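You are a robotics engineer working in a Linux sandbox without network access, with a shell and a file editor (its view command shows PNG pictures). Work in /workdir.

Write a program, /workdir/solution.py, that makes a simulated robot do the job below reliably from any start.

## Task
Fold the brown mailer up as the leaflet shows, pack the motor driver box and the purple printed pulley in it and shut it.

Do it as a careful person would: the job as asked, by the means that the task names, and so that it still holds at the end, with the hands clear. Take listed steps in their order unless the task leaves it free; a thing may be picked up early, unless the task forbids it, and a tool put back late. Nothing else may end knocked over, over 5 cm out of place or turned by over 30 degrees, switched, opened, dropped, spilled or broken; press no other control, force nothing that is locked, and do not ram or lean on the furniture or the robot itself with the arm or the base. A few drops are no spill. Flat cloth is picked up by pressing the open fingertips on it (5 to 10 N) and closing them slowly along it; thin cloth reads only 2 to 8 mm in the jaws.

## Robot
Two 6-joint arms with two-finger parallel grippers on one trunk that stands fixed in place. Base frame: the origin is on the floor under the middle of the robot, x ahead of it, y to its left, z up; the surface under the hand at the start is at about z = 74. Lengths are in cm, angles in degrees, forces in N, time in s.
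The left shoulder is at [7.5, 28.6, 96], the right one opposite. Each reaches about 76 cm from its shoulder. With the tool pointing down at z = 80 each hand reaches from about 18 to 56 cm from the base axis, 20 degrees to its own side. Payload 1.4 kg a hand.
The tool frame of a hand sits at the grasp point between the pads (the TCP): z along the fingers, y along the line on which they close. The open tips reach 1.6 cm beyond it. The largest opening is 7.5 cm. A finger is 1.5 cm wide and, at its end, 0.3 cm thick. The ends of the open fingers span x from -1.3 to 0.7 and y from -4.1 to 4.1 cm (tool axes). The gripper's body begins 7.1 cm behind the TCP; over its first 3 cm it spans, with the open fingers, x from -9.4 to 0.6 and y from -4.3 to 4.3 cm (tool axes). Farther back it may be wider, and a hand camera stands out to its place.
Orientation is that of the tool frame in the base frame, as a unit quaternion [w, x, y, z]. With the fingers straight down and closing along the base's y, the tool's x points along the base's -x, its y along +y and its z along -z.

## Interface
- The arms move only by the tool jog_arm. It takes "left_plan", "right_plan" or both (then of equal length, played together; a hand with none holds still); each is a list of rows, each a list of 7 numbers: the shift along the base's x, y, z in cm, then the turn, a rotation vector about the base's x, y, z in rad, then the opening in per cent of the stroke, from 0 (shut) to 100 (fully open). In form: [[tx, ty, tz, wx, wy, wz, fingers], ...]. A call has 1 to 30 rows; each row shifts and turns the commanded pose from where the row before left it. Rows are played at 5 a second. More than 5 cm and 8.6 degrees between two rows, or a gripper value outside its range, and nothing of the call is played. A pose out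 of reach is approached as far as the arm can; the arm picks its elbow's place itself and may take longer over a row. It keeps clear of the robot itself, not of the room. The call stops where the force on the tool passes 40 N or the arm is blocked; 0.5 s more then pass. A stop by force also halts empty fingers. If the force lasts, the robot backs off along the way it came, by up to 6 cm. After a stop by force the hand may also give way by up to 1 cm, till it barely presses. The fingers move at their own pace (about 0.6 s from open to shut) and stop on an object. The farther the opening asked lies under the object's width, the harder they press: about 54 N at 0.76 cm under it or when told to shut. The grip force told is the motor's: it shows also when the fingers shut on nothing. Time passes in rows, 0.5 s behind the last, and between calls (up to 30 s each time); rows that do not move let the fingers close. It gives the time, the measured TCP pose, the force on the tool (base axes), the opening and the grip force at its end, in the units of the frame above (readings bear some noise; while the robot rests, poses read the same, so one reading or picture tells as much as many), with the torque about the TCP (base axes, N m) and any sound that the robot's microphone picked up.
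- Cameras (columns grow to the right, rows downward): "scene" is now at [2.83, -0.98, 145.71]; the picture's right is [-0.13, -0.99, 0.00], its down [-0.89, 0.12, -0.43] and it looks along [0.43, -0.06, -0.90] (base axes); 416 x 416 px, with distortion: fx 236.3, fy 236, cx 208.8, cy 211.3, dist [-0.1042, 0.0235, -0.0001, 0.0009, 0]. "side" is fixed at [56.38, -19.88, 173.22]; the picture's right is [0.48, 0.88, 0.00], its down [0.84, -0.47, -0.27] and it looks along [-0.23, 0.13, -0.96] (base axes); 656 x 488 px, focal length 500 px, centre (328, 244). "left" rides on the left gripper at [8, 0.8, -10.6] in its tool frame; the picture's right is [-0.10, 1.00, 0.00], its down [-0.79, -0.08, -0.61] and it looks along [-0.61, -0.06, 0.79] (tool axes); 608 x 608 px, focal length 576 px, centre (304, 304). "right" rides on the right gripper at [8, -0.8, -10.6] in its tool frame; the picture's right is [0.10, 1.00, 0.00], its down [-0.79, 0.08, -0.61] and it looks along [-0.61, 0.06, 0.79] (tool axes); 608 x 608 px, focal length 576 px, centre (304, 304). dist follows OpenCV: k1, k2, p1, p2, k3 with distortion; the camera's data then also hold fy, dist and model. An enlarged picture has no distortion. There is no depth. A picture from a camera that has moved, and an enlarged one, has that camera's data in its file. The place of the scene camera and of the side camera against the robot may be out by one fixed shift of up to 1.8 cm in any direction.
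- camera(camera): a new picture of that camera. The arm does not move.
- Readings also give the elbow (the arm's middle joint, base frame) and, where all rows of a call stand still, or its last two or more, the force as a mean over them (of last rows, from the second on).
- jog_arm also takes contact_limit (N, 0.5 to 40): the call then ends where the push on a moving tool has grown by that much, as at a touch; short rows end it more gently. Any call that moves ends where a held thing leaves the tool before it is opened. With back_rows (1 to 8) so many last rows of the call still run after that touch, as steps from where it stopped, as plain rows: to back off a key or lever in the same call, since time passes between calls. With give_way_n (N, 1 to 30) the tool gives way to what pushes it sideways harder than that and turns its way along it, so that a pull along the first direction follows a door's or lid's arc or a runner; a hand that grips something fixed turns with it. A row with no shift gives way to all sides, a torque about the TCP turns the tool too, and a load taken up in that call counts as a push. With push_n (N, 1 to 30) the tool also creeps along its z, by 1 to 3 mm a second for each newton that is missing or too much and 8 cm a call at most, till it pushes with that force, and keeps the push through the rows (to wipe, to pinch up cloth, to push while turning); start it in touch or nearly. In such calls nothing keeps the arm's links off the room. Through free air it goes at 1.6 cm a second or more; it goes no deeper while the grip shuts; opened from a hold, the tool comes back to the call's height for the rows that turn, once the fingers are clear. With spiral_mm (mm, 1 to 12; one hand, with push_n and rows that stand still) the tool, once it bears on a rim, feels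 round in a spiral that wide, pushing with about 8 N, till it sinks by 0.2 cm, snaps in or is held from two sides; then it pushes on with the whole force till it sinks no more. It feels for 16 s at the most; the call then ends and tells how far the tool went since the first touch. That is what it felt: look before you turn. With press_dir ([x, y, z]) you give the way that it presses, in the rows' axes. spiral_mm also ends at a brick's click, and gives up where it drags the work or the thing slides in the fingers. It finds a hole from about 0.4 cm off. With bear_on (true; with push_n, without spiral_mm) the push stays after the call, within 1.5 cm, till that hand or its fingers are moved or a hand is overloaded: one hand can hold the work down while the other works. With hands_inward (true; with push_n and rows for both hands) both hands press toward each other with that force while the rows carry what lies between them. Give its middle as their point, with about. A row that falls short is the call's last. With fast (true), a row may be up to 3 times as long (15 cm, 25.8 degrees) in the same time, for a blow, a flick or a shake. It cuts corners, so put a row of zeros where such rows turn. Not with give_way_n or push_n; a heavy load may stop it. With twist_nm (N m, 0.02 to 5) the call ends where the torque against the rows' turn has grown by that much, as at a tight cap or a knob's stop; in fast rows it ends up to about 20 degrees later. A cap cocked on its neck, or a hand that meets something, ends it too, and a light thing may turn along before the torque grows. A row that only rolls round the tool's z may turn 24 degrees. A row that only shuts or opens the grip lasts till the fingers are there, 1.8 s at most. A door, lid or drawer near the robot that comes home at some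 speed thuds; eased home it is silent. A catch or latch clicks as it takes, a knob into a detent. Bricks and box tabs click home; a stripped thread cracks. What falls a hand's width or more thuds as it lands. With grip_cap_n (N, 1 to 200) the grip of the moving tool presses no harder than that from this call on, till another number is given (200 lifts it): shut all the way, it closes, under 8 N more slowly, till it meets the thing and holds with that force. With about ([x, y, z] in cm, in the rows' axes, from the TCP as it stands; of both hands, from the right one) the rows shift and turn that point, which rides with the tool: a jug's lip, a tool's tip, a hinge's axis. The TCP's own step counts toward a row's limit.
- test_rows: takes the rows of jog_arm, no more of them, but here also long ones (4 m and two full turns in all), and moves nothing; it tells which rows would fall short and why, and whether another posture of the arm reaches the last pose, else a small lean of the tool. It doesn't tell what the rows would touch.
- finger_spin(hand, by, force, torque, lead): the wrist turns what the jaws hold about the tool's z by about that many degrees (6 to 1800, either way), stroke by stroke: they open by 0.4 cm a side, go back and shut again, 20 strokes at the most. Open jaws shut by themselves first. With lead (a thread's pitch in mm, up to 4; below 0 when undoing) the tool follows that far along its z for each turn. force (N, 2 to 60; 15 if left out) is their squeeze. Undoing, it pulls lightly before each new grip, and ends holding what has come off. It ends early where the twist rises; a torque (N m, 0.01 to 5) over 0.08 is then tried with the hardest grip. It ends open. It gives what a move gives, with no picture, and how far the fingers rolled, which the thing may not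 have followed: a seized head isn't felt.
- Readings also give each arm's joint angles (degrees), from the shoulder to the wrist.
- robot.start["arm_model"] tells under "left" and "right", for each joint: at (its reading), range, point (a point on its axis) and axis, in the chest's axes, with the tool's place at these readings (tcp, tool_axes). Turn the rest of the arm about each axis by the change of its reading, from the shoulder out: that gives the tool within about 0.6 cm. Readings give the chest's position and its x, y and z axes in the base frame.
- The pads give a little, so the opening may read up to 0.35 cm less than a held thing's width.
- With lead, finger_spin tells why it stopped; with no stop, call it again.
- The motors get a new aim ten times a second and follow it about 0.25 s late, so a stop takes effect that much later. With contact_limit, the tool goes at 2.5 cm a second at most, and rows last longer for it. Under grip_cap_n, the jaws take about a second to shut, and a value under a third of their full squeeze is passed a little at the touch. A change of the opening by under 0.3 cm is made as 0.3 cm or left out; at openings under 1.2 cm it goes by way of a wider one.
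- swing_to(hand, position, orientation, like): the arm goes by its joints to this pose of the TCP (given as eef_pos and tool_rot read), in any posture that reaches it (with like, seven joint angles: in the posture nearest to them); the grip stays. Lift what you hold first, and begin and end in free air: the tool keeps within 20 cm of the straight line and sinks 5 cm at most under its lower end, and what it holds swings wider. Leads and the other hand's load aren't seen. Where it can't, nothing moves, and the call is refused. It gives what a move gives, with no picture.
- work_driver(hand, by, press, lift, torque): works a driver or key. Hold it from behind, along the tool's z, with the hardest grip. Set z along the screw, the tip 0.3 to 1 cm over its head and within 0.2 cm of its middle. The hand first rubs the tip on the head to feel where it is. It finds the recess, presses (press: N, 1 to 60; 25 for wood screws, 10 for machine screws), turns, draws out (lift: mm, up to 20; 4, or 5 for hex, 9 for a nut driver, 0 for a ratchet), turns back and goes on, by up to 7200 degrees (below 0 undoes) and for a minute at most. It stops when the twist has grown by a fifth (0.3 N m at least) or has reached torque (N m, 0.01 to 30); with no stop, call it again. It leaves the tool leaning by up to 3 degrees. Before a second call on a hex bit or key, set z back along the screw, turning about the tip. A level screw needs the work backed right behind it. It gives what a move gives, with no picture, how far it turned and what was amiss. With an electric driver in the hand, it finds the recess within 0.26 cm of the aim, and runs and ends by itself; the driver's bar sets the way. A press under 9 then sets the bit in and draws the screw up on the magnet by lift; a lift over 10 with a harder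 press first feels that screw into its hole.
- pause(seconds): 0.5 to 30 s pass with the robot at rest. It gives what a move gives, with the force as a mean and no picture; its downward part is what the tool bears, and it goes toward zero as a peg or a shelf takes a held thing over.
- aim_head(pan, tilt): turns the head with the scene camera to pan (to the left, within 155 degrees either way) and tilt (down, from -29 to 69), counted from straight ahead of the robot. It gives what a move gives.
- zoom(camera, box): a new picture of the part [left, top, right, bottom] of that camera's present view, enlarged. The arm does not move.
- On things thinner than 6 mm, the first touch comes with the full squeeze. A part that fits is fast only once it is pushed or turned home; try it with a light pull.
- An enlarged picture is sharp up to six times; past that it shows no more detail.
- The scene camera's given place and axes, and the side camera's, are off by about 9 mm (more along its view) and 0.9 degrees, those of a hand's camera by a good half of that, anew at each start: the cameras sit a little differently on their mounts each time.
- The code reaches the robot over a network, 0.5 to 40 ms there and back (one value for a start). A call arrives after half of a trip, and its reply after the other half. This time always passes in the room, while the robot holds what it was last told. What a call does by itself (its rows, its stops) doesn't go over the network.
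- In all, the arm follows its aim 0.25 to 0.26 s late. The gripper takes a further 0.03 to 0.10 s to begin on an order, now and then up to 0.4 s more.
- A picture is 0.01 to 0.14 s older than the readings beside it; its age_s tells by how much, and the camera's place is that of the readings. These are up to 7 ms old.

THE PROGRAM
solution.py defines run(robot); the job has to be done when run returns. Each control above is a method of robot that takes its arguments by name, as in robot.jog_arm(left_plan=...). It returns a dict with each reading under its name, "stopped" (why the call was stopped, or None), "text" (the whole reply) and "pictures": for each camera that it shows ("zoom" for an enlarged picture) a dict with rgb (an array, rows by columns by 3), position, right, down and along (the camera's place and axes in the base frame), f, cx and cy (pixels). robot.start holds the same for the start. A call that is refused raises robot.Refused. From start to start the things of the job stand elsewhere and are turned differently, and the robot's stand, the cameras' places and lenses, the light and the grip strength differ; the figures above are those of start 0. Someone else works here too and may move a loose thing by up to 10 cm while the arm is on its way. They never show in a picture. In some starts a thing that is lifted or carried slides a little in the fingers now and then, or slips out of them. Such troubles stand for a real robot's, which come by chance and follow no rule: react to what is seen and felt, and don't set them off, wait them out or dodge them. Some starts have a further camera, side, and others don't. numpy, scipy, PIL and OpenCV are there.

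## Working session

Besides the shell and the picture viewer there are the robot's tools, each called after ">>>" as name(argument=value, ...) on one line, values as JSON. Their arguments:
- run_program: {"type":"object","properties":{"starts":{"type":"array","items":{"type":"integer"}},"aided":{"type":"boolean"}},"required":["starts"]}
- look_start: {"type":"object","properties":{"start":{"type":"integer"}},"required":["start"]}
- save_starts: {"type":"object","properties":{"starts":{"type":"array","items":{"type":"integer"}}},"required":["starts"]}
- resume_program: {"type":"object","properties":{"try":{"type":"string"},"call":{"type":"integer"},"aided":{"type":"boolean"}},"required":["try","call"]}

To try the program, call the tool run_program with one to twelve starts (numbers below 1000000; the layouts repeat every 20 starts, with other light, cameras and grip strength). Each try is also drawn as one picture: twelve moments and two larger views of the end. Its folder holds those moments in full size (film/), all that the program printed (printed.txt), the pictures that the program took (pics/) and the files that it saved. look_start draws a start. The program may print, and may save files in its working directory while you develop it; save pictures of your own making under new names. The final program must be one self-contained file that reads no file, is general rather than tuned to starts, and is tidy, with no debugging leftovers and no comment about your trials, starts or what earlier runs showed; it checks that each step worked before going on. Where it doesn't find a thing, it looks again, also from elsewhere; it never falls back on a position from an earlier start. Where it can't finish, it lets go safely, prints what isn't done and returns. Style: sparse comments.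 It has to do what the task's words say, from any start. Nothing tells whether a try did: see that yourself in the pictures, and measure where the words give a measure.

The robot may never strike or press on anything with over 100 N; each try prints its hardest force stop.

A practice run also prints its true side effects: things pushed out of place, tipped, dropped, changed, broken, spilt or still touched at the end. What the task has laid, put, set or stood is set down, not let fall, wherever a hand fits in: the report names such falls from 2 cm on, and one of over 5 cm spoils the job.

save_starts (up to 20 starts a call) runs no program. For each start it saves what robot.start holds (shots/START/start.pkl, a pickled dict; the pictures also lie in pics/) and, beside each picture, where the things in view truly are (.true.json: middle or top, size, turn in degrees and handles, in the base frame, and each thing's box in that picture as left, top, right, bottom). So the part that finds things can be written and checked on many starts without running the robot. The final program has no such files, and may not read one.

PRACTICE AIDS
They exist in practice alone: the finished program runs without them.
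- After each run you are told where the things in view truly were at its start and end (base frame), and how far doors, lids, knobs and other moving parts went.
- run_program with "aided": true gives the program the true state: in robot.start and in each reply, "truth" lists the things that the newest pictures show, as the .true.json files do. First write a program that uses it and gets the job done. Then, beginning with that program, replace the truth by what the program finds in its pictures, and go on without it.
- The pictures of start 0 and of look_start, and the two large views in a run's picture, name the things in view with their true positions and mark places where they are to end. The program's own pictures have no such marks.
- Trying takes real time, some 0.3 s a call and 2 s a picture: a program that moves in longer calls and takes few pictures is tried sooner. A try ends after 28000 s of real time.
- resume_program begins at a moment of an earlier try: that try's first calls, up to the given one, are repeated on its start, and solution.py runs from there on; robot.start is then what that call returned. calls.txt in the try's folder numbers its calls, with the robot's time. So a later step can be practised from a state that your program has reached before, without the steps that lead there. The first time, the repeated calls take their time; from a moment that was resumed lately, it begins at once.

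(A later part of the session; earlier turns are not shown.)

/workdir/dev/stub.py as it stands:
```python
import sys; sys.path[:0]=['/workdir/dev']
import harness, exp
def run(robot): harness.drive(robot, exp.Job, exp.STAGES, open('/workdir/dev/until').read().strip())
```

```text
truly, at the start (base frame, cm): brown mailer middle [35.8, 8.4, 74.1], turned -66.0 degrees; motor driver box middle [47.6, 39.5, 74.9], turned 67.0 degrees; brown mailer inside top [36.2, 8.5, 74.3], turned -66.0 degrees; purple printed pulley middle [51.0, -24.0, 74.8], turned 170.0 degrees; brown mailer left outer wall middle [30.9, 19.6, 74.1], turned to -0.0 degrees (shut 90.0, open 0.0); brown mailer left back ear middle [38.8, 22.1, 74.1], turned to 0.0 degrees (shut 90.0, open 0.0); brown mailer left wall top middle [29.6, 22.6, 74.1], turned to 0.0 degrees (shut 90.0, open 0.0); brown mailer left inner wall middle [28.3, 25.6, 74.1], turned to 0.0 degrees (shut 90.0, open 0.0); brown mailer back wall middle [43.5, 11.7, 74.1], turned to -0.0 degrees (shut 90.0, open 0.0); brown mailer left front ear middle [23.7, 15.5, 74.1], turned to -0.0 degrees (shut 90.0, open 0.0); brown mailer left lid wing middle [46.9, 24.5, 74.1], turned to 0.0 degrees (shut 90.0, open 0.0); brown mailer front wall middle [28.2, 5.0, 74.1], turned to 0.0 degrees (shut 90.0, open 0.0); brown mailer lid middle [51.0, 15.0, 74.1], turned to -0.0 degrees (shut 90.0, open 0.0); brown mailer right front ear middle [32.9, -5.4, 74.1], turned to -0.0 degrees (shut 90.0, open 0.0); brown mailer right outer wall middle [40.8, -2.9, 74.1], turned to -0.0 degrees (shut 90.0, open 0.0); brown mailer right back ear middle [47.9, 1.3, 74.1], turned to 0.0 degrees (shut 90.0, open 0.0)
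truly, at the end (base frame, cm): brown mailer middle [34.9, 0.9, 74.1], turned -89.0 degrees; motor driver box middle [35.7, 4.3, 75.2], turned -1.0 degrees; brown mailer inside top [35.3, 0.9, 74.3], turned -89.0 degrees; brown mailer left wall top middle [34.8, 9.9, 80.1], turned to 81.4 degrees (shut 90.0, open 0.0); brown mailer right wall top middle [35.0, -8.1, 80.1], turned to 81.3 degrees (shut 90.0, open 0.0); brown mailer left front ear middle [31.7, 9.9, 77.0], turned to 89.5 degrees (shut 90.0, open 0.0); brown mailer left outer wall middle [34.8, 10.3, 77.1], turned to 89.6 degrees (shut 90.0, open 0.0); brown mailer right front ear middle [32.0, -8.1, 77.0], turned to 89.5 degrees (shut 90.0, open 0.0); brown mailer right outer wall middle [35.0, -8.4, 77.1], turned to 89.6 degrees (shut 90.0, open 0.0); brown mailer left inner wall middle [34.8, 9.6, 77.3], turned to 97.8 degrees (shut 90.0, open 0.0); brown mailer left lid wing middle [34.9, 9.2, 77.7], turned to 89.0 degrees (shut 90.0, open 0.0); brown mailer right inner wall middle [35.0, -7.7, 77.3], turned to 97.9 degrees (shut 90.0, open 0.0); brown mailer left back ear middle [37.7, 10.0, 76.9], turned to 89.5 degrees (shut 90.0, open 0.0); brown mailer right lid wing middle [35.1, -7.3, 77.7], turned to 89.0 degrees (shut 90.0, open 0.0); brown mailer right back ear middle [38.0, -8.0, 76.9], turned to 89.5 degrees (shut 90.0, open 0.0); teal t-shirt middle [61.9, -42.0, 77.5], its own corners (two of the hem, then the upper outer ends) [[53.8, -41.6, 74.2], [61.4, -39.7, 74.1], [63.5, -51.9, 74.1], [55.8, -34.7, 74.3]], the middle of its top edge [71.1, -47.3, 74.2], 17% lying open
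truly, parts that move: brown mailer left outer wall turns from 90 (shut) to 0 (open) degrees: -0 at the start, -0.5 to 90.4 on the way, 89.6 at the end; brown mailer left back ear turns from 90 (shut) to 0 (open) degrees: 0 at the start, -49.6 to 158.8 on the way, 89.5 at the end; brown mailer left wall top turns from 90 (shut) to 0 (open) degrees: 0 at the start, 0 to 99.3 on the way, 81.4 at the end; brown mailer left inner wall turns from 90 (shut) to 0 (open) degrees: 0 at the start, 0 to 108.9 on the way, 97.8 at the end; brown mailer back wall turns from 90 (shut) to 0 (open) degrees: -0 at the start, -0 to 155.7 on the way, 91.1 at the end; brown mailer left front ear turns from 90 (shut) to 0 (open) degrees: -0 at the start, -0 to 161.2 on the way, 89.5 at the end; brown mailer left lid wing turns from 90 (shut) to 0 (open) degrees: 0 at the start, -18.8 to 166.1 on the way, 89 at the end; brown mailer front wall turns from 90 (shut) to 0 (open) degrees: 0 at the start, 0 to 89.7 on the way, 89.3 at the end
The mailer is folded, packed and shut.

start 246: the program ran to its end; ended at 561 s after 394 calls; force stops 0; side effects: none; picture: runs/120_start246/film.png
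truly, at the start (base frame, cm): brown mailer middle [28.8, 10.2, 74.1], turned -84.0 degrees; motor driver box middle [44.8, 31.9, 74.9], turned -161.0 degrees; brown mailer inside top [29.2, 10.3, 74.3], turned -84.0 degrees; purple printed pulley middle [45.0, -22.1, 74.8], turned 141.0 degrees; brown mailer right inner wall middle [30.9, -8.5, 74.1], turned to 0.0 degrees (shut 90.0, open 0.0); brown mailer right wall top middle [30.5, -5.3, 74.1], turned to 0.0 degrees (shut 90.0, open 0.0); brown mailer right outer wall middle [30.1, -2.0, 74.1], turned to -0.0 degrees (shut 90.0, open 0.0); brown mailer right back ear middle [38.2, -0.2, 74.1], turned to 0.0 degrees (shut 90.0, open 0.0); brown mailer right front ear middle [21.9, -2.0, 74.1], turned to -0.0 degrees (shut 90.0, open 0.0); brown mailer right lid wing middle [46.4, 1.8, 74.1], turned to 0.0 degrees (shut 90.0, open 0.0); brown mailer back wall middle [37.1, 11.1, 74.1], turned to -0.0 degrees (shut 90.0, open 0.0); brown mailer front wall middle [20.5, 9.3, 74.1], turned to 0.0 degrees (shut 90.0, open 0.0); brown mailer lid middle [45.2, 12.1, 74.1], turned to -0.0 degrees (shut 90.0, open 0.0); napkin middle [54.6, 53.8, 76.2], its own corners [[44.9, 55.8, 75.0], [49.1, 45.5, 74.1], [51.6, 47.0, 74.1], [65.3, 63.4, 74.1]], 23% lying open; brown mailer tuck flap middle [53.0, 12.9, 74.1], turned to -0.0 degrees (shut 90.0, open 0.0); brown mailer left inner wall middle [26.7, 28.9, 74.1], turned to 0.0 degrees (shut 90.0, open 0.0)
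truly, at the end (base frame, cm): brown mailer middle [33.1, 0.6, 74.1], turned -87.0 degrees; motor driver box middle [33.9, 4.4, 75.2], turned -178.0 degrees; brown mailer inside top [33.5, 0.6, 74.3], turned -87.0 degrees; purple printed pulley middle [33.4, -2.9, 75.1], turned 124.0 degrees; teal t-shirt middle [56.9, -42.0, 77.5], its own corners (two of the hem, then the upper outer ends) [[48.8, -41.5, 74.2], [56.4, -39.7, 74.1], [58.5, -51.8, 74.1], [50.8, -34.7, 74.3]], the middle of its top edge [66.1, -47.3, 74.2], 17% lying open; brown mailer right wall top middle [33.5, -8.4, 80.1], turned to 80.7 degrees (shut 90.0, open 0.0); brown mailer left wall top middle [32.7, 9.6, 80.1], turned to 78.0 degrees (shut 90.0, open 0.0); brown mailer right front ear middle [30.5, -8.6, 77.0], turned to 89.5 degrees (shut 90.0, open 0.0); brown mailer left front ear middle [29.7, 9.4, 77.0], turned to 89.5 degrees (shut 90.0, open 0.0); brown mailer right outer wall middle [33.6, -8.8, 77.1], turned to 89.6 degrees (shut 90.0, open 0.0); brown mailer left outer wall middle [32.7, 9.9, 77.1], turned to 89.7 degrees (shut 90.0, open 0.0); brown mailer right inner wall middle [33.5, -8.1, 77.3], turned to 98.5 degrees (shut 90.0, open 0.0); brown mailer left inner wall middle [32.8, 9.2, 77.3], turned to 101.1 degrees (shut 90.0, open 0.0); brown mailer right lid wing middle [33.6, -7.6, 77.7], turned to 89.0 degrees (shut 90.0, open 0.0); brown mailer left lid wing middle [32.9, 8.8, 77.7], turned to 89.0 degrees (shut 90.0, open 0.0); brown mailer left back ear middle [35.7, 9.7, 76.9], turned to 89.5 degrees (shut 90.0, open 0.0)
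truly, parts that move: brown mailer right inner wall turns from 90 (shut) to 0 (open) degrees: 0 at the start, 0 to 110.2 on the way, 98.5 at the end; brown mailer right wall top turns from 90 (shut) to 0 (open) degrees: 0 at the start, -0.2 to 99.5 on the way, 80.7 at the end; brown mailer right outer wall turns from 90 (shut) to 0 (open) degrees: -0 at the start, -0 to 90.4 on the way, 89.6 at the end; brown mailer right back ear turns from 90 (shut) to 0 (open) degrees: 0 at the start, -51.5 to 157 on the way, 89.5 at the end; brown mailer right front ear turns from 90 (shut) to 0 (open) degrees: -0 at the start, -0 to 164.6 on the way, 89.5 at the end; brown mailer right lid wing turns from 90 (shut) to 0 (open) degrees: 0 at the start, -0.8 to 165.2 on the way, 89 at the end; brown mailer back wall turns from 90 (shut) to 0 (open) degrees: -0 at the start, -0 to 156.2 on the way, 91.1 at the end; brown mailer front wall turns from 90 (shut) to 0 (open) degrees: 0 at the start, 0 to 90 on the way, 89.3 at the end
The mailer is folded, packed and shut.

start 247: the program ran to its end; ended at 543 s after 383 calls; force stops 0; side effects: none; picture: runs/120_start247/film.png
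truly, at the start (base frame, cm): brown mailer middle [36.4, 7.1, 74.1], turned -90.0 degrees; motor driver box middle [51.7, 38.2, 74.9], turned -108.0 degrees; brown mailer inside top [36.8, 7.1, 74.3], turned -90.0 degrees; purple printed pulley middle [47.6, -22.8, 74.8], turned -163.0 degrees; brown mailer left outer wall middle [36.4, 19.4, 74.1], turned to -0.0 degrees (shut 90.0, open 0.0); brown mailer right wall top middle [36.4, -8.5, 74.1], turned to 0.0 degrees (shut 90.0, open 0.0); brown mailer right outer wall middle [36.4, -5.2, 74.1], turned to -0.0 degrees (shut 90.0, open 0.0); brown mailer right inner wall middle [36.4, -11.7, 74.1], turned to 0.0 degrees (shut 90.0, open 0.0); brown mailer left wall top middle [36.4, 22.7, 74.1], turned to 0.0 degrees (shut 90.0, open 0.0); brown mailer right front ear middle [28.2, -4.3, 74.1], turned to -0.0 degrees (shut 90.0, open 0.0); brown mailer left front ear middle [28.2, 18.5, 74.1], turned to -0.0 degrees (shut 90.0, open 0.0); brown mailer left inner wall middle [36.4, 25.9, 74.1], turned to 0.0 degrees (shut 90.0, open 0.0); brown mailer left back ear middle [44.6, 18.5, 74.1], turned to 0.0 degrees (shut 90.0, open 0.0); brown mailer right back ear middle [44.6, -4.3, 74.1], turned to 0.0 degrees (shut 90.0, open 0.0); brown mailer front wall middle [28.0, 7.1, 74.1], turned to 0.0 degrees (shut 90.0, open 0.0); brown mailer back wall middle [44.7, 7.1, 74.1], turned to -0.0 degrees (shut 90.0, open 0.0)
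truly, at the end (base frame, cm): brown mailer middle [34.4, 0.7, 74.1], turned -89.0 degrees; motor driver box middle [35.0, 4.3, 75.2], turned -178.0 degrees; brown mailer inside top [34.8, 0.7, 74.3], turned -89.0 degrees; purple printed pulley middle [34.6, -3.1, 75.1], turned -178.0 degrees; brown mailer left wall top middle [34.2, 9.7, 80.1], turned to 80.7 degrees (shut 90.0, open 0.0); brown mailer right wall top middle [34.6, -8.3, 80.1], turned to 81.4 degrees (shut 90.0, open 0.0); brown mailer left front ear middle [31.2, 9.6, 77.0], turned to 89.5 degrees (shut 90.0, open 0.0); brown mailer left outer wall middle [34.2, 10.0, 77.1], turned to 89.6 degrees (shut 90.0, open 0.0); brown mailer right front ear middle [31.6, -8.4, 77.0], turned to 89.5 degrees (shut 90.0, open 0.0); brown mailer right outer wall middle [34.7, -8.7, 77.1], turned to 89.6 degrees (shut 90.0, open 0.0); brown mailer left inner wall middle [34.3, 9.3, 77.3], turned to 98.5 degrees (shut 90.0, open 0.0); brown mailer left lid wing middle [34.4, 8.9, 77.7], turned to 89.0 degrees (shut 90.0, open 0.0); brown mailer right inner wall middle [34.6, -8.0, 77.3], turned to 97.8 degrees (shut 90.0, open 0.0); brown mailer left back ear middle [37.2, 9.8, 76.9], turned to 89.5 degrees (shut 90.0, open 0.0); brown mailer right lid wing middle [34.7, -7.6, 77.7], turned to 89.0 degrees (shut 90.0, open 0.0); teal t-shirt middle [61.9, -42.0, 77.5], its own corners (two of the hem, then the upper outer ends) [[53.8, -41.5, 74.2], [61.4, -39.7, 74.1], [63.5, -51.8, 74.1], [55.8, -34.7, 74.3]], the middle of its top edge [71.1, -47.3, 74.2], 17% lying open
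truly, parts that move: brown mailer left outer wall turns from 90 (shut) to 0 (open) degrees: -0 at the start, -0.4 to 90.4 on the way, 89.6 at the end; brown mailer right wall top turns from 90 (shut) to 0 (open) degrees: 0 at the start, -0.2 to 99.6 on the way, 81.4 at the end; brown mailer right outer wall turns from 90 (shut) to 0 (open) degrees: -0 at the start, -0 to 90.4 on the way, 89.6 at the end; brown mailer right inner wall turns from 90 (shut) to 0 (open) degrees: 0 at the start, 0 to 111 on the way, 97.8 at the end; brown mailer left wall top turns from 90 (shut) to 0 (open) degrees: 0 at the start, 0 to 99.2 on the way, 80.7 at the end; brown mailer right front ear turns from 90 (shut) to 0 (open) degrees: -0 at the start, -0 to 162.7 on the way, 89.5 at the end; brown mailer left front ear turns from 90 (shut) to 0 (open) degrees: -0 at the start, -0 to 160.9 on the way, 89.5 at the end; brown mailer left inner wall turns from 90 (shut) to 0 (open) degrees: 0 at the start, 0 to 110.9 on the way, 98.5 at the end
The mailer is folded, packed and shut.

start 248: the program ran to its end; ended at 566 s after 400 calls; force stops 0; side effects: none; picture: runs/120_start248/film.png
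truly, at the start (base frame, cm): brown mailer middle [32.0, 5.8, 74.1], turned -90.0 degrees; motor driver box middle [43.2, 34.7, 74.9], turned -47.0 degrees; brown mailer inside top [32.4, 5.8, 74.3], turned -90.0 degrees; purple printed pulley middle [44.1, -18.9, 74.8], turned 173.0 degrees; teal t-shirt middle [56.9, -37.0, 77.5], its own corners (two of the hem, then the upper outer ends) [[48.8, -36.5, 74.2], [56.4, -34.7, 74.1], [58.5, -46.8, 74.1], [50.8, -29.7, 74.3]], the middle of its top edge [66.1, -42.3, 74.2], 17% lying open; brown mailer right inner wall middle [31.9, -13.0, 74.1], turned to 0.0 degrees (shut 90.0, open 0.0); brown mailer left inner wall middle [32.2, 24.6, 74.1], turned to 0.0 degrees (shut 90.0, open 0.0); brown mailer right wall top middle [31.9, -9.8, 74.1], turned to 0.0 degrees (shut 90.0, open 0.0); brown mailer left wall top middle [32.1, 21.4, 74.1], turned to 0.0 degrees (shut 90.0, open 0.0); brown mailer right outer wall middle [31.9, -6.5, 74.1], turned to -0.0 degrees (shut 90.0, open 0.0); napkin middle [54.6, 58.8, 76.2], its own corners [[44.9, 60.8, 75.0], [49.1, 50.5, 74.1], [51.6, 52.0, 74.1], [65.3, 68.4, 74.1]], 23% lying open; brown mailer right front ear middle [23.7, -5.5, 74.1], turned to -0.0 degrees (shut 90.0, open 0.0); brown mailer left front ear middle [23.9, 17.2, 74.1], turned to -0.0 degrees (shut 90.0, open 0.0); brown mailer left outer wall middle [32.1, 18.1, 74.1], turned to -0.0 degrees (shut 90.0, open 0.0); brown mailer right back ear middle [40.1, -5.6, 74.1], turned to 0.0 degrees (shut 90.0, open 0.0)
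truly, at the end (base frame, cm): brown mailer middle [32.7, 1.9, 74.1], turned -88.0 degrees; motor driver box middle [33.7, 5.6, 75.2], turned 4.0 degrees; brown mailer inside top [33.1, 1.9, 74.3], turned -88.0 degrees; purple printed pulley middle [33.0, -1.7, 75.1], turned 156.0 degrees; teal t-shirt middle [56.9, -37.0, 77.5], its own corners (two of the hem, then the upper outer ends) [[48.8, -36.5, 74.2], [56.4, -34.7, 74.1], [58.5, -46.8, 74.1], [50.8, -29.7, 74.3]], the middle of its top edge [66.1, -42.3, 74.2], 17% lying open; brown mailer left wall top middle [32.5, 10.9, 80.1], turned to 80.4 degrees (shut 90.0, open 0.0); brown mailer left front ear middle [29.4, 10.8, 77.0], turned to 89.5 degrees (shut 90.0, open 0.0); brown mailer left outer wall middle [32.5, 11.3, 77.1], turned to 89.6 degrees (shut 90.0, open 0.0); brown mailer right wall top middle [33.0, -7.1, 80.1], turned to 80.5 degrees (shut 90.0, open 0.0); brown mailer left inner wall middle [32.5, 10.6, 77.3], turned to 98.8 degrees (shut 90.0, open 0.0); brown mailer left lid wing middle [32.6, 10.2, 77.7], turned to 89.0 degrees (shut 90.0, open 0.0); brown mailer right front ear middle [29.9, -7.2, 77.0], turned to 89.5 degrees (shut 90.0, open 0.0); brown mailer right outer wall middle [33.0, -7.4, 77.1], turned to 89.6 degrees (shut 90.0, open 0.0); brown mailer left back ear middle [35.4, 11.0, 76.9], turned to 89.5 degrees (shut 90.0, open 0.0); brown mailer right inner wall middle [33.0, -6.7, 77.3], turned to 98.7 degrees (shut 90.0, open 0.0); brown mailer right lid wing middle [33.1, -6.3, 77.7], turned to 89.0 degrees (shut 90.0, open 0.0)
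truly, parts that move: brown mailer right inner wall turns from 90 (shut) to 0 (open) degrees: 0 at the start, 0 to 106.7 on the way, 98.7 at the end; brown mailer left inner wall turns from 90 (shut) to 0 (open) degrees: 0 at the start, 0 to 109.3 on the way, 98.8 at the end; brown mailer right wall top turns from 90 (shut) to 0 (open) degrees: 0 at the start, -0.2 to 99.6 on the way, 80.5 at the end; brown mailer left wall top turns from 90 (shut) to 0 (open) degrees: 0 at the start, 0 to 99.4 on the way, 80.4 at the end; brown mailer right outer wall turns from 90 (shut) to 0 (open) degrees: -0 at the start, -0 to 90.4 on the way, 89.6 at the end; brown mailer right front ear turns from 90 (shut) to 0 (open) degrees: -0 at the start, -0 to 160.7 on the way, 89.5 at the end; brown mailer left front ear turns from 90 (shut) to 0 (open) degrees: -0 at the start, -0 to 161.8 on the way, 89.5 at the end; brown mailer left outer wall turns from 90 (shut) to 0 (open) degrees: -0 at the start, -0.4 to 90.4 on the way, 89.6 at the end
The mailer is folded, packed and shut.

start 249: the program ran to its end; ended at 590 s after 411 calls; force stops 0; side effects: none; picture: runs/120_start249/film.png
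truly, at the start (base frame, cm): brown mailer middle [37.4, -7.9, 74.1], turned -98.0 degrees; motor driver box middle [46.6, 25.0, 74.9], turned 36.0 degrees; brown mailer inside top [37.8, -8.0, 74.3], turned -98.0 degrees; purple printed pulley middle [48.5, -33.8, 74.8], turned 150.0 degrees; brown mailer right outer wall middle [35.8, -20.1, 74.1], turned to -0.0 degrees (shut 90.0, open 0.0); brown mailer right wall top middle [35.3, -23.4, 74.1], turned to 0.0 degrees (shut 90.0, open 0.0); brown mailer right inner wall middle [34.9, -26.6, 74.1], turned to 0.0 degrees (shut 90.0, open 0.0); brown mailer right front ear middle [27.7, -18.1, 74.1], turned to -0.0 degrees (shut 90.0, open 0.0); brown mailer right back ear middle [44.0, -20.3, 74.1], turned to 0.0 degrees (shut 90.0, open 0.0); brown mailer left front ear middle [30.9, 4.4, 74.1], turned to -0.0 degrees (shut 90.0, open 0.0); brown mailer front wall middle [29.2, -6.8, 74.1], turned to 0.0 degrees (shut 90.0, open 0.0); brown mailer left outer wall middle [39.1, 4.2, 74.1], turned to -0.0 degrees (shut 90.0, open 0.0); brown mailer left wall top middle [39.6, 7.5, 74.1], turned to 0.0 degrees (shut 90.0, open 0.0); brown mailer back wall middle [45.7, -9.1, 74.1], turned to -0.0 degrees (shut 90.0, open 0.0); brown mailer left inner wall middle [40.0, 10.7, 74.1], turned to 0.0 degrees (shut 90.0, open 0.0); brown mailer right lid wing middle [52.5, -20.5, 74.1], turned to 0.0 degrees (shut 90.0, open 0.0)
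truly, at the end (base frame, cm): brown mailer middle [34.4, 0.9, 74.1], turned -90.0 degrees; motor driver box middle [35.1, 4.4, 75.2], turned -1.0 degrees; brown mailer inside top [34.8, 0.9, 74.3], turned -90.0 degrees; purple printed pulley middle [34.4, -2.7, 75.1], turned 145.0 degrees; brown mailer left wall top middle [34.4, 9.9, 80.1], turned to 80.7 degrees (shut 90.0, open 0.0); brown mailer right wall top middle [34.4, -8.2, 80.1], turned to 79.8 degrees (shut 90.0, open 0.0); brown mailer left front ear middle [31.4, 9.9, 77.0], turned to 89.5 degrees (shut 90.0, open 0.0); brown mailer left outer wall middle [34.4, 10.2, 77.1], turned to 89.6 degrees (shut 90.0, open 0.0); brown mailer right front ear middle [31.3, -8.1, 77.0], turned to 89.5 degrees (shut 90.0, open 0.0); brown mailer right outer wall middle [34.4, -8.5, 77.1], turned to 89.6 degrees (shut 90.0, open 0.0); brown mailer left inner wall middle [34.4, 9.5, 77.3], turned to 98.5 degrees (shut 90.0, open 0.0); brown mailer left lid wing middle [34.5, 9.0, 77.7], turned to 90.8 degrees (shut 90.0, open 0.0); brown mailer right inner wall middle [34.4, -7.8, 77.3], turned to 99.4 degrees (shut 90.0, open 0.0); brown mailer right lid wing middle [34.5, -7.4, 77.7], turned to 89.0 degrees (shut 90.0, open 0.0); brown mailer left back ear middle [37.4, 9.9, 76.9], turned to 89.5 degrees (shut 90.0, open 0.0); napkin middle [59.6, 43.8, 76.2], its own corners [[49.9, 45.8, 75.0], [54.1, 35.5, 74.1], [56.6, 36.9, 74.1], [70.3, 53.3, 74.1]], 23% lying open
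truly, parts that move: brown mailer right outer wall turns from 90 (shut) to 0 (open) degrees: -0 at the start, -0.4 to 90.4 on the way, 89.6 at the end; brown mailer right wall top turns from 90 (shut) to 0 (open) degrees: 0 at the start, 0 to 99.5 on the way, 79.8 at the end; brown mailer right inner wall turns from 90 (shut) to 0 (open) degrees: 0 at the start, 0 to 111 on the way, 99.4 at the end; brown mailer right front ear turns from 90 (shut) to 0 (open) degrees: -0 at the start, -0 to 161.3 on the way, 89.5 at the end; brown mailer right back ear turns from 90 (shut) to 0 (open) degrees: 0 at the start, -50.4 to 160.9 on the way, 89.5 at the end; brown mailer left front ear turns from 90 (shut) to 0 (open) degrees: -0 at the start, -0 to 166 on the way, 89.5 at the end; brown mailer front wall turns from 90 (shut) to 0 (open) degrees: 0 at the start, 0 to 89.8 on the way, 89.3 at the end; brown mailer left outer wall turns from 90 (shut) to 0 (open) degrees: -0 at the start, -0 to 90.4 on the way, 89.6 at the end
The mailer is folded, packed and shut.
```

```bash
cd /workdir; cmp final.py solution.py && cmp solution.py runs/120_start245/solution.py && echo same; for r in 119_start236 120_start245 120_start242 120_start246; do echo $r; ls runs/$r/pics/*.png | tail -26 | xargs -n1 basename | tr '\n' ' '; echo; done; for k in 240 241 242 243 244 245 246 247 248 249; do echo -n "$k: $(cat runs/120_start$k/printed.txt | tr '\n' '|' | cut -c1-120)  "; done; echo; head -3 runs/120_start242/calls.txt; grep -c click runs/120_start242/calls.txt
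python3 - <<'E'
import glob,cv2,numpy as np
W=np.zeros((4*300,5*300,3),np.uint8)
for i,k in enumerate(range(240,250)):
    fs=sorted(glob.glob(f'runs/120_start{k}/pics/*.png'))
    side=[f for f in fs if f.endswith(('left.png','right.png'))][-1]
    for j,f in enumerate((side,fs[-1])):
        im=cv2.resize(cv2.imread(f),(300,300),interpolation=cv2.INTER_AREA)
        cv2.putText(im,str(k),(3,295),0,0.5,(255,0,0),1,cv2.LINE_AA)
        r=(i//5)*2+j; W[r*300:r*300+300,(i%5)*300:(i%5)*300+300]=im
cv2.imwrite('v/a.png',W)
E
```

```text
same
119_start236
334_zoom.png 335_right.png 338_right.png 346_zoom.png 347_zoom.png 348_zoom.png 349_zoom.png 351_zoom.png 355_zoom.png 364_zoom.png 371_zoom.png 376_zoom.png 380_zoom.png 389_zoom.png 395_zoom.png 399_zoom.png 401_zoom.png 404_zoom.png 413_zoom.png 440_right.png 441_zoom.png 442_zoom.png 444_zoom.png 448_right.png 449_zoom.png 450_zoom.png 
120_start245
308_zoom.png 309_right.png 312_right.png 320_zoom.png 321_zoom.png 322_zoom.png 323_zoom.png 325_zoom.png 330_zoom.png 338_zoom.png 345_zoom.png 350_zoom.png 354_zoom.png 363_zoom.png 369_zoom.png 373_zoom.png 375_zoom.png 379_zoom.png 387_zoom.png 413_right.png 414_zoom.png 415_zoom.png 418_zoom.png 422_right.png 423_zoom.png 424_zoom.png 
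120_start242
330_zoom.png 331_right.png 333_right.png 341_zoom.png 342_zoom.png 343_zoom.png 344_zoom.png 346_zoom.png 351_zoom.png 359_zoom.png 366_zoom.png 371_zoom.png 375_zoom.png 384_zoom.png 390_zoom.png 394_zoom.png 396_zoom.png 400_zoom.png 408_zoom.png 435_left.png 436_zoom.png 437_zoom.png 439_zoom.png 444_left.png 445_zoom.png 446_zoom.png 
120_start246
323_zoom.png 324_right.png 327_right.png 335_zoom.png 336_zoom.png 337_zoom.png 338_zoom.png 340_zoom.png 344_zoom.png 353_zoom.png 360_zoom.png 365_zoom.png 369_zoom.png 378_zoom.png 384_zoom.png 388_zoom.png 390_zoom.png 393_zoom.png 402_zoom.png 429_right.png 430_zoom.png 431_zoom.png 433_zoom.png 437_right.png 438_zoom.png 439_zoom.png 
240: The mailer is folded, packed and shut.|  241: The mailer is folded, packed and shut.|  242: The mailer is folded, packed and shut.|  243: The mailer is folded, packed and shut.|  244: The mailer is folded, packed and shut.|  245: The mailer is folded, packed and shut.|  246: The mailer is folded, packed and shut.|  247: The mailer is folded, packed and shut.|  248: The mailer is folded, packed and shut.|  249: The mailer is folded, packed and shut.|  
1 2.6 s jog_arm
2 3.6 s aim_head
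3 3.7 s camera
0
```

View /workdir/v/a.png

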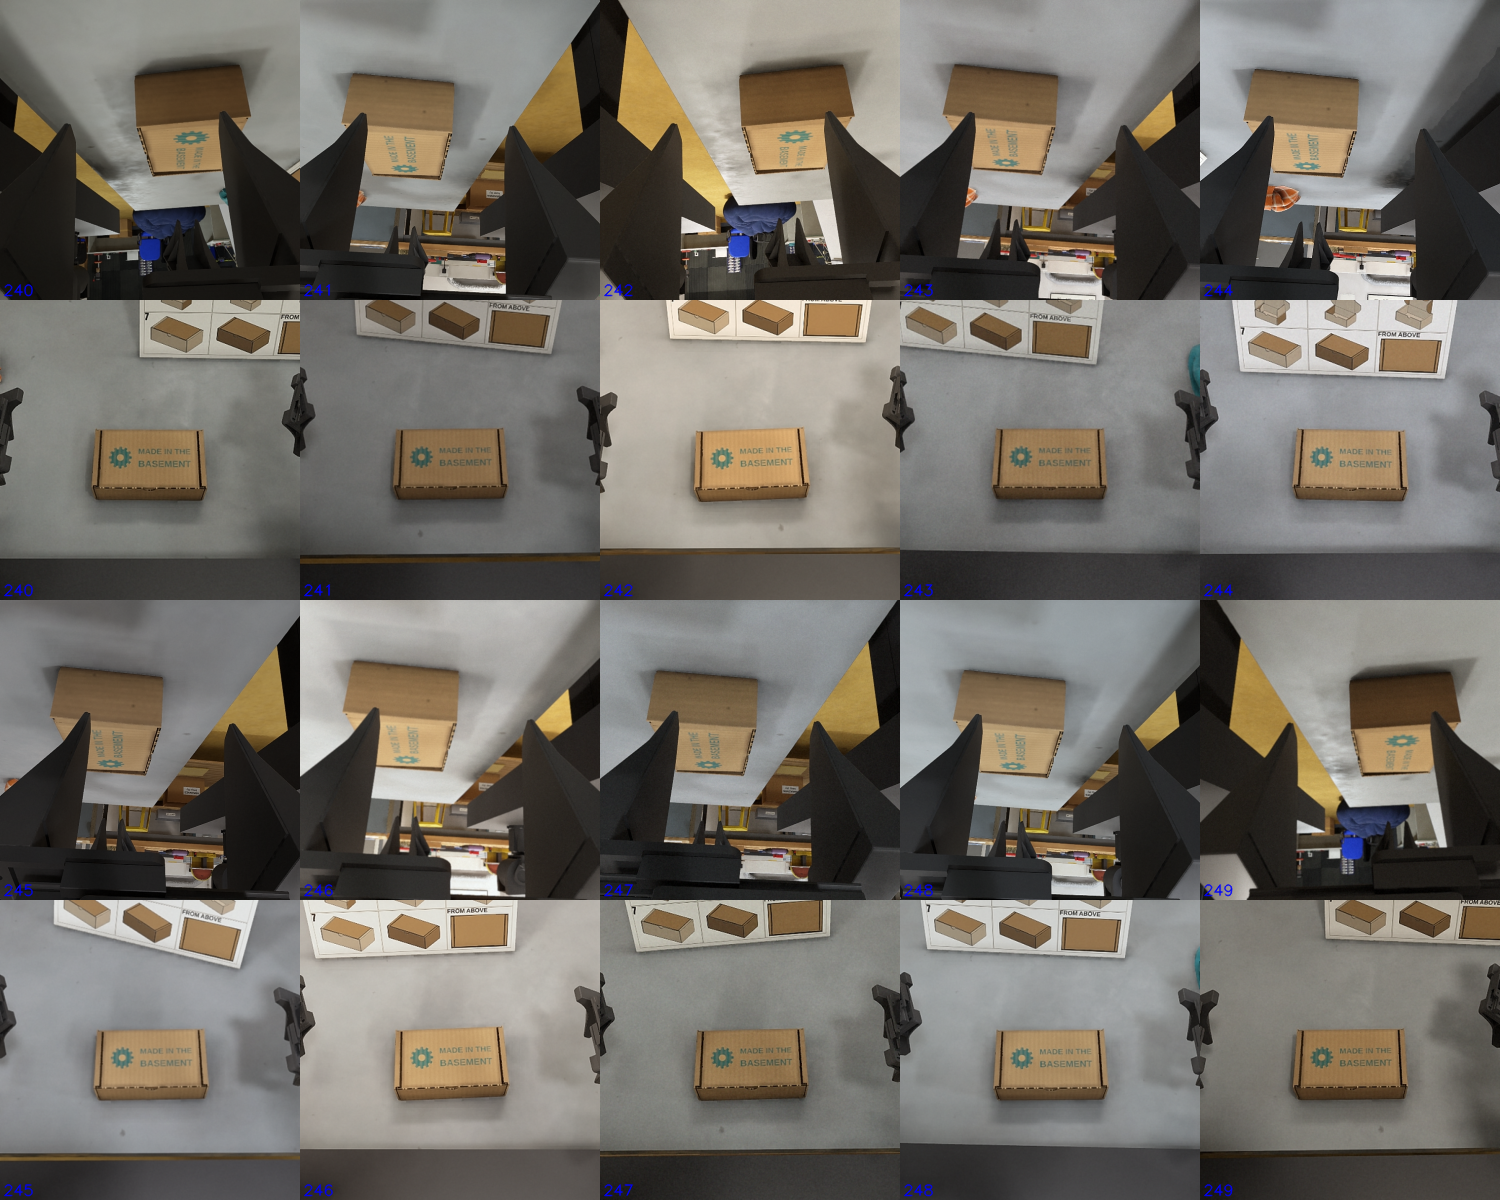

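```bash
cd /workdir; python3 - <<'E'
import cv2,numpy as np
P=[('119_start236','399','404'),('120_start245','373','379'),('120_start242','394','400'),('120_start246','388','393')]
W=np.zeros((2*380,4*380,3),np.uint8)
for i,(r,*ns) in enumerate(P):
    for j,n in enumerate(ns):
        im=cv2.imread(f'runs/{r}/pics/{n}_zoom.png'); h=im.shape[0]
        im=cv2.resize(im[int(.2*h):int(.8*h),int(.2*h):int(.8*h)],(380,380),interpolation=cv2.INTER_CUBIC)
        cv2.putText(im,r[-3:]+' '+n,(3,375),0,0.5,(255,0,0),1,cv2.LINE_AA)
        W[j*380:j*380+380,i*380:i*380+380]=im
cv2.imwrite('v/a.png',W)
E
```

```text
(no output)
```

View /workdir/v/a.png

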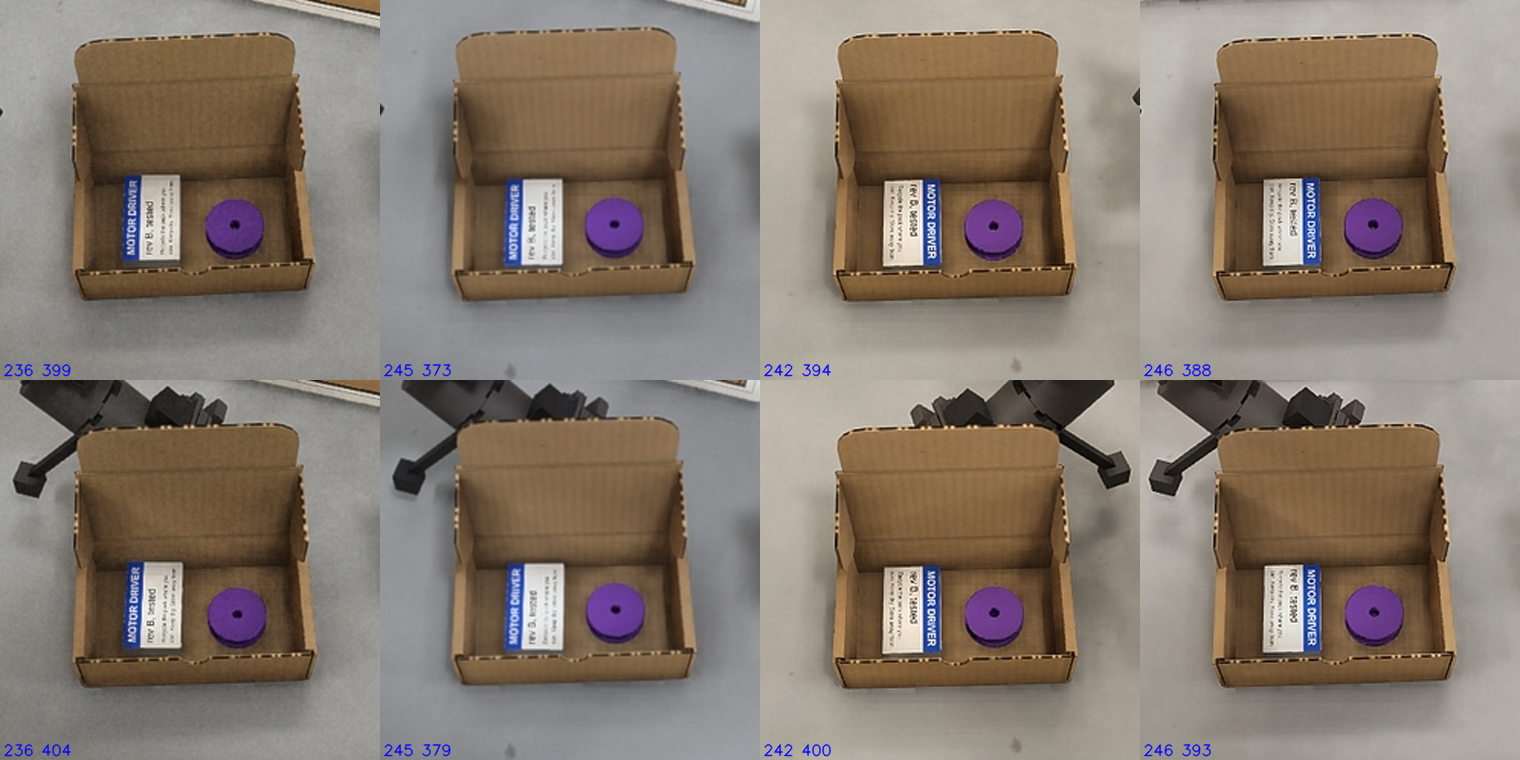

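```bash
cd /workdir/dev; cat tab.py; echo ----; cat tabs.py; echo ----; cat roll.sh; echo ----; cat until botch; cmp exp.py exp_base.py; cp stub.py ../solution.py
```

```text
import sys,glob,pickle; sys.path[:0]=['/workdir/src']
from card import *
def recs(d):
    f=open(d+'/rec.pkl','rb')
    while True:
        try: yield pickle.load(f)
        except EOFError: return
def tabs(c,s):
    F=c.frame(('inner',s)); p=c.place.local(F.p+F.R@vec(2.8,s*21.62,0)); return p[1]*s,p[2]
if __name__=='__main__':
    pts=[]
    for d in sorted(glob.glob('/workdir/runs/08[6-9]_*')+glob.glob('/workdir/runs/09*')):
        try: R=list(recs(d))
        except Exception as e: continue
        for n,name,c,H in R:
            if name[:4] in('roll','knea','seat'):
                for s in NAME:
                    if c.angles['inner',s]>80 and c.angles['outer',s]>80: pts.append((*tabs(c,s),c.angles['outer',s],name[:4]=='seat'))
    P=np.array(pts); im=np.full((360,900,3),255,np.uint8)
    f=lambda v,z:(int((v-7.4)*500)+20,int(340-(z-0.3)*1000))
    for v in np.arange(7.4,9.15,.1): cv2.line(im,f(v,.3),f(v,.64),(220,220,220)); cv2.putText(im,f'{v:.1f}',(f(v,.3)[0]-10,355),0,.4,(0,0,0))
    for z in np.arange(.3,.64,.05): cv2.line(im,f(7.4,z),f(9.2,z),(220,220,220)); cv2.putText(im,f'{z:.2f}',(0,f(7.4,z)[1]),0,.35,(0,0,0))
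    for v,z,o,k in P: cv2.circle(im,f(v,z),2,(0,0,255) if k else (255,0,0),-1)
    cv2.imwrite('/workdir/v/a.png',im); print(len(P))
----
from tab import *
for d in sys.argv[1:]:
  for d in sorted(glob.glob('/workdir/runs/'+d)):
    out=[]; last=None
    for n,name,c,H in recs(d):
        if name[:4] in('roll','knea','seat'):
            s=LEFT if c.place.local(H[LEFT][0])[1]>0 and abs(c.place.local(H[LEFT][0])[0])<4 and (last in(None,LEFT) or c.angles['inner',RIGHT]>95) else RIGHT
            k=[x for x in NAME if c.angles['outer',x]>45]
            s=k[0] if len(k)==1 else -first if "first" in dir() else min(k,key=lambda x:c.angles["inner",x]); first=-s
            if len(k)==1: first=s
            if s!=last: out.append('\n '+NAME[s][0]+f' b{c.angles["back"]:.0f}')
            last=s; v,z=tabs(c,s); t=f'{100*(v-8):.0f},{100*z:.0f}'
            if v>7.9: out.append(name[0]+name[-2:]+':'+t if not out[-1].endswith(t) else '')
            elif out[-1]!='|' and out[-1][0:1]!='\n': out.append('|')
    print(d[-11:],' '.join(o for o in out if o)[:1000])
----
#!/bin/bash
for d in "$@"; do echo $d; grep -hE 'roll_s|seat_s|knead|click|held thing|=raise[12]|=lock[12]|FAIL' /workdir/runs/$d/log.txt | sed -E 's/^[0-9]+ (roll_|seat_|knead)[s_]([0-9]+): ?(M\S+ )?/\1\2 /; s/roll_//; s/[LR](be|fe)=\S+ //g; s/\| [lr] [^,]*,([^ ]*) e\S+ r\S+ F(\S+) (w\S+).*/(\1 \3)/; s/ *!! [0-9]+ .*held thing.*/SNAP/; s/ *!! [0-9]+ .*heard: ?([a-z, ]*).*/<\1>/; s/[LR](inner|outer|top)=/\1/g; s/^[0-9]+ =raise.*(back=[0-9]+)\?? (front=[0-9]+).*/== \1 \2/; s/inner/i/g; s/outer/o/g; s/top/t/g' | tr '\n' ';' | sed 's/;==/\n==/g' | cut -c1-${W:-1100}; echo; done
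----
none
0
```

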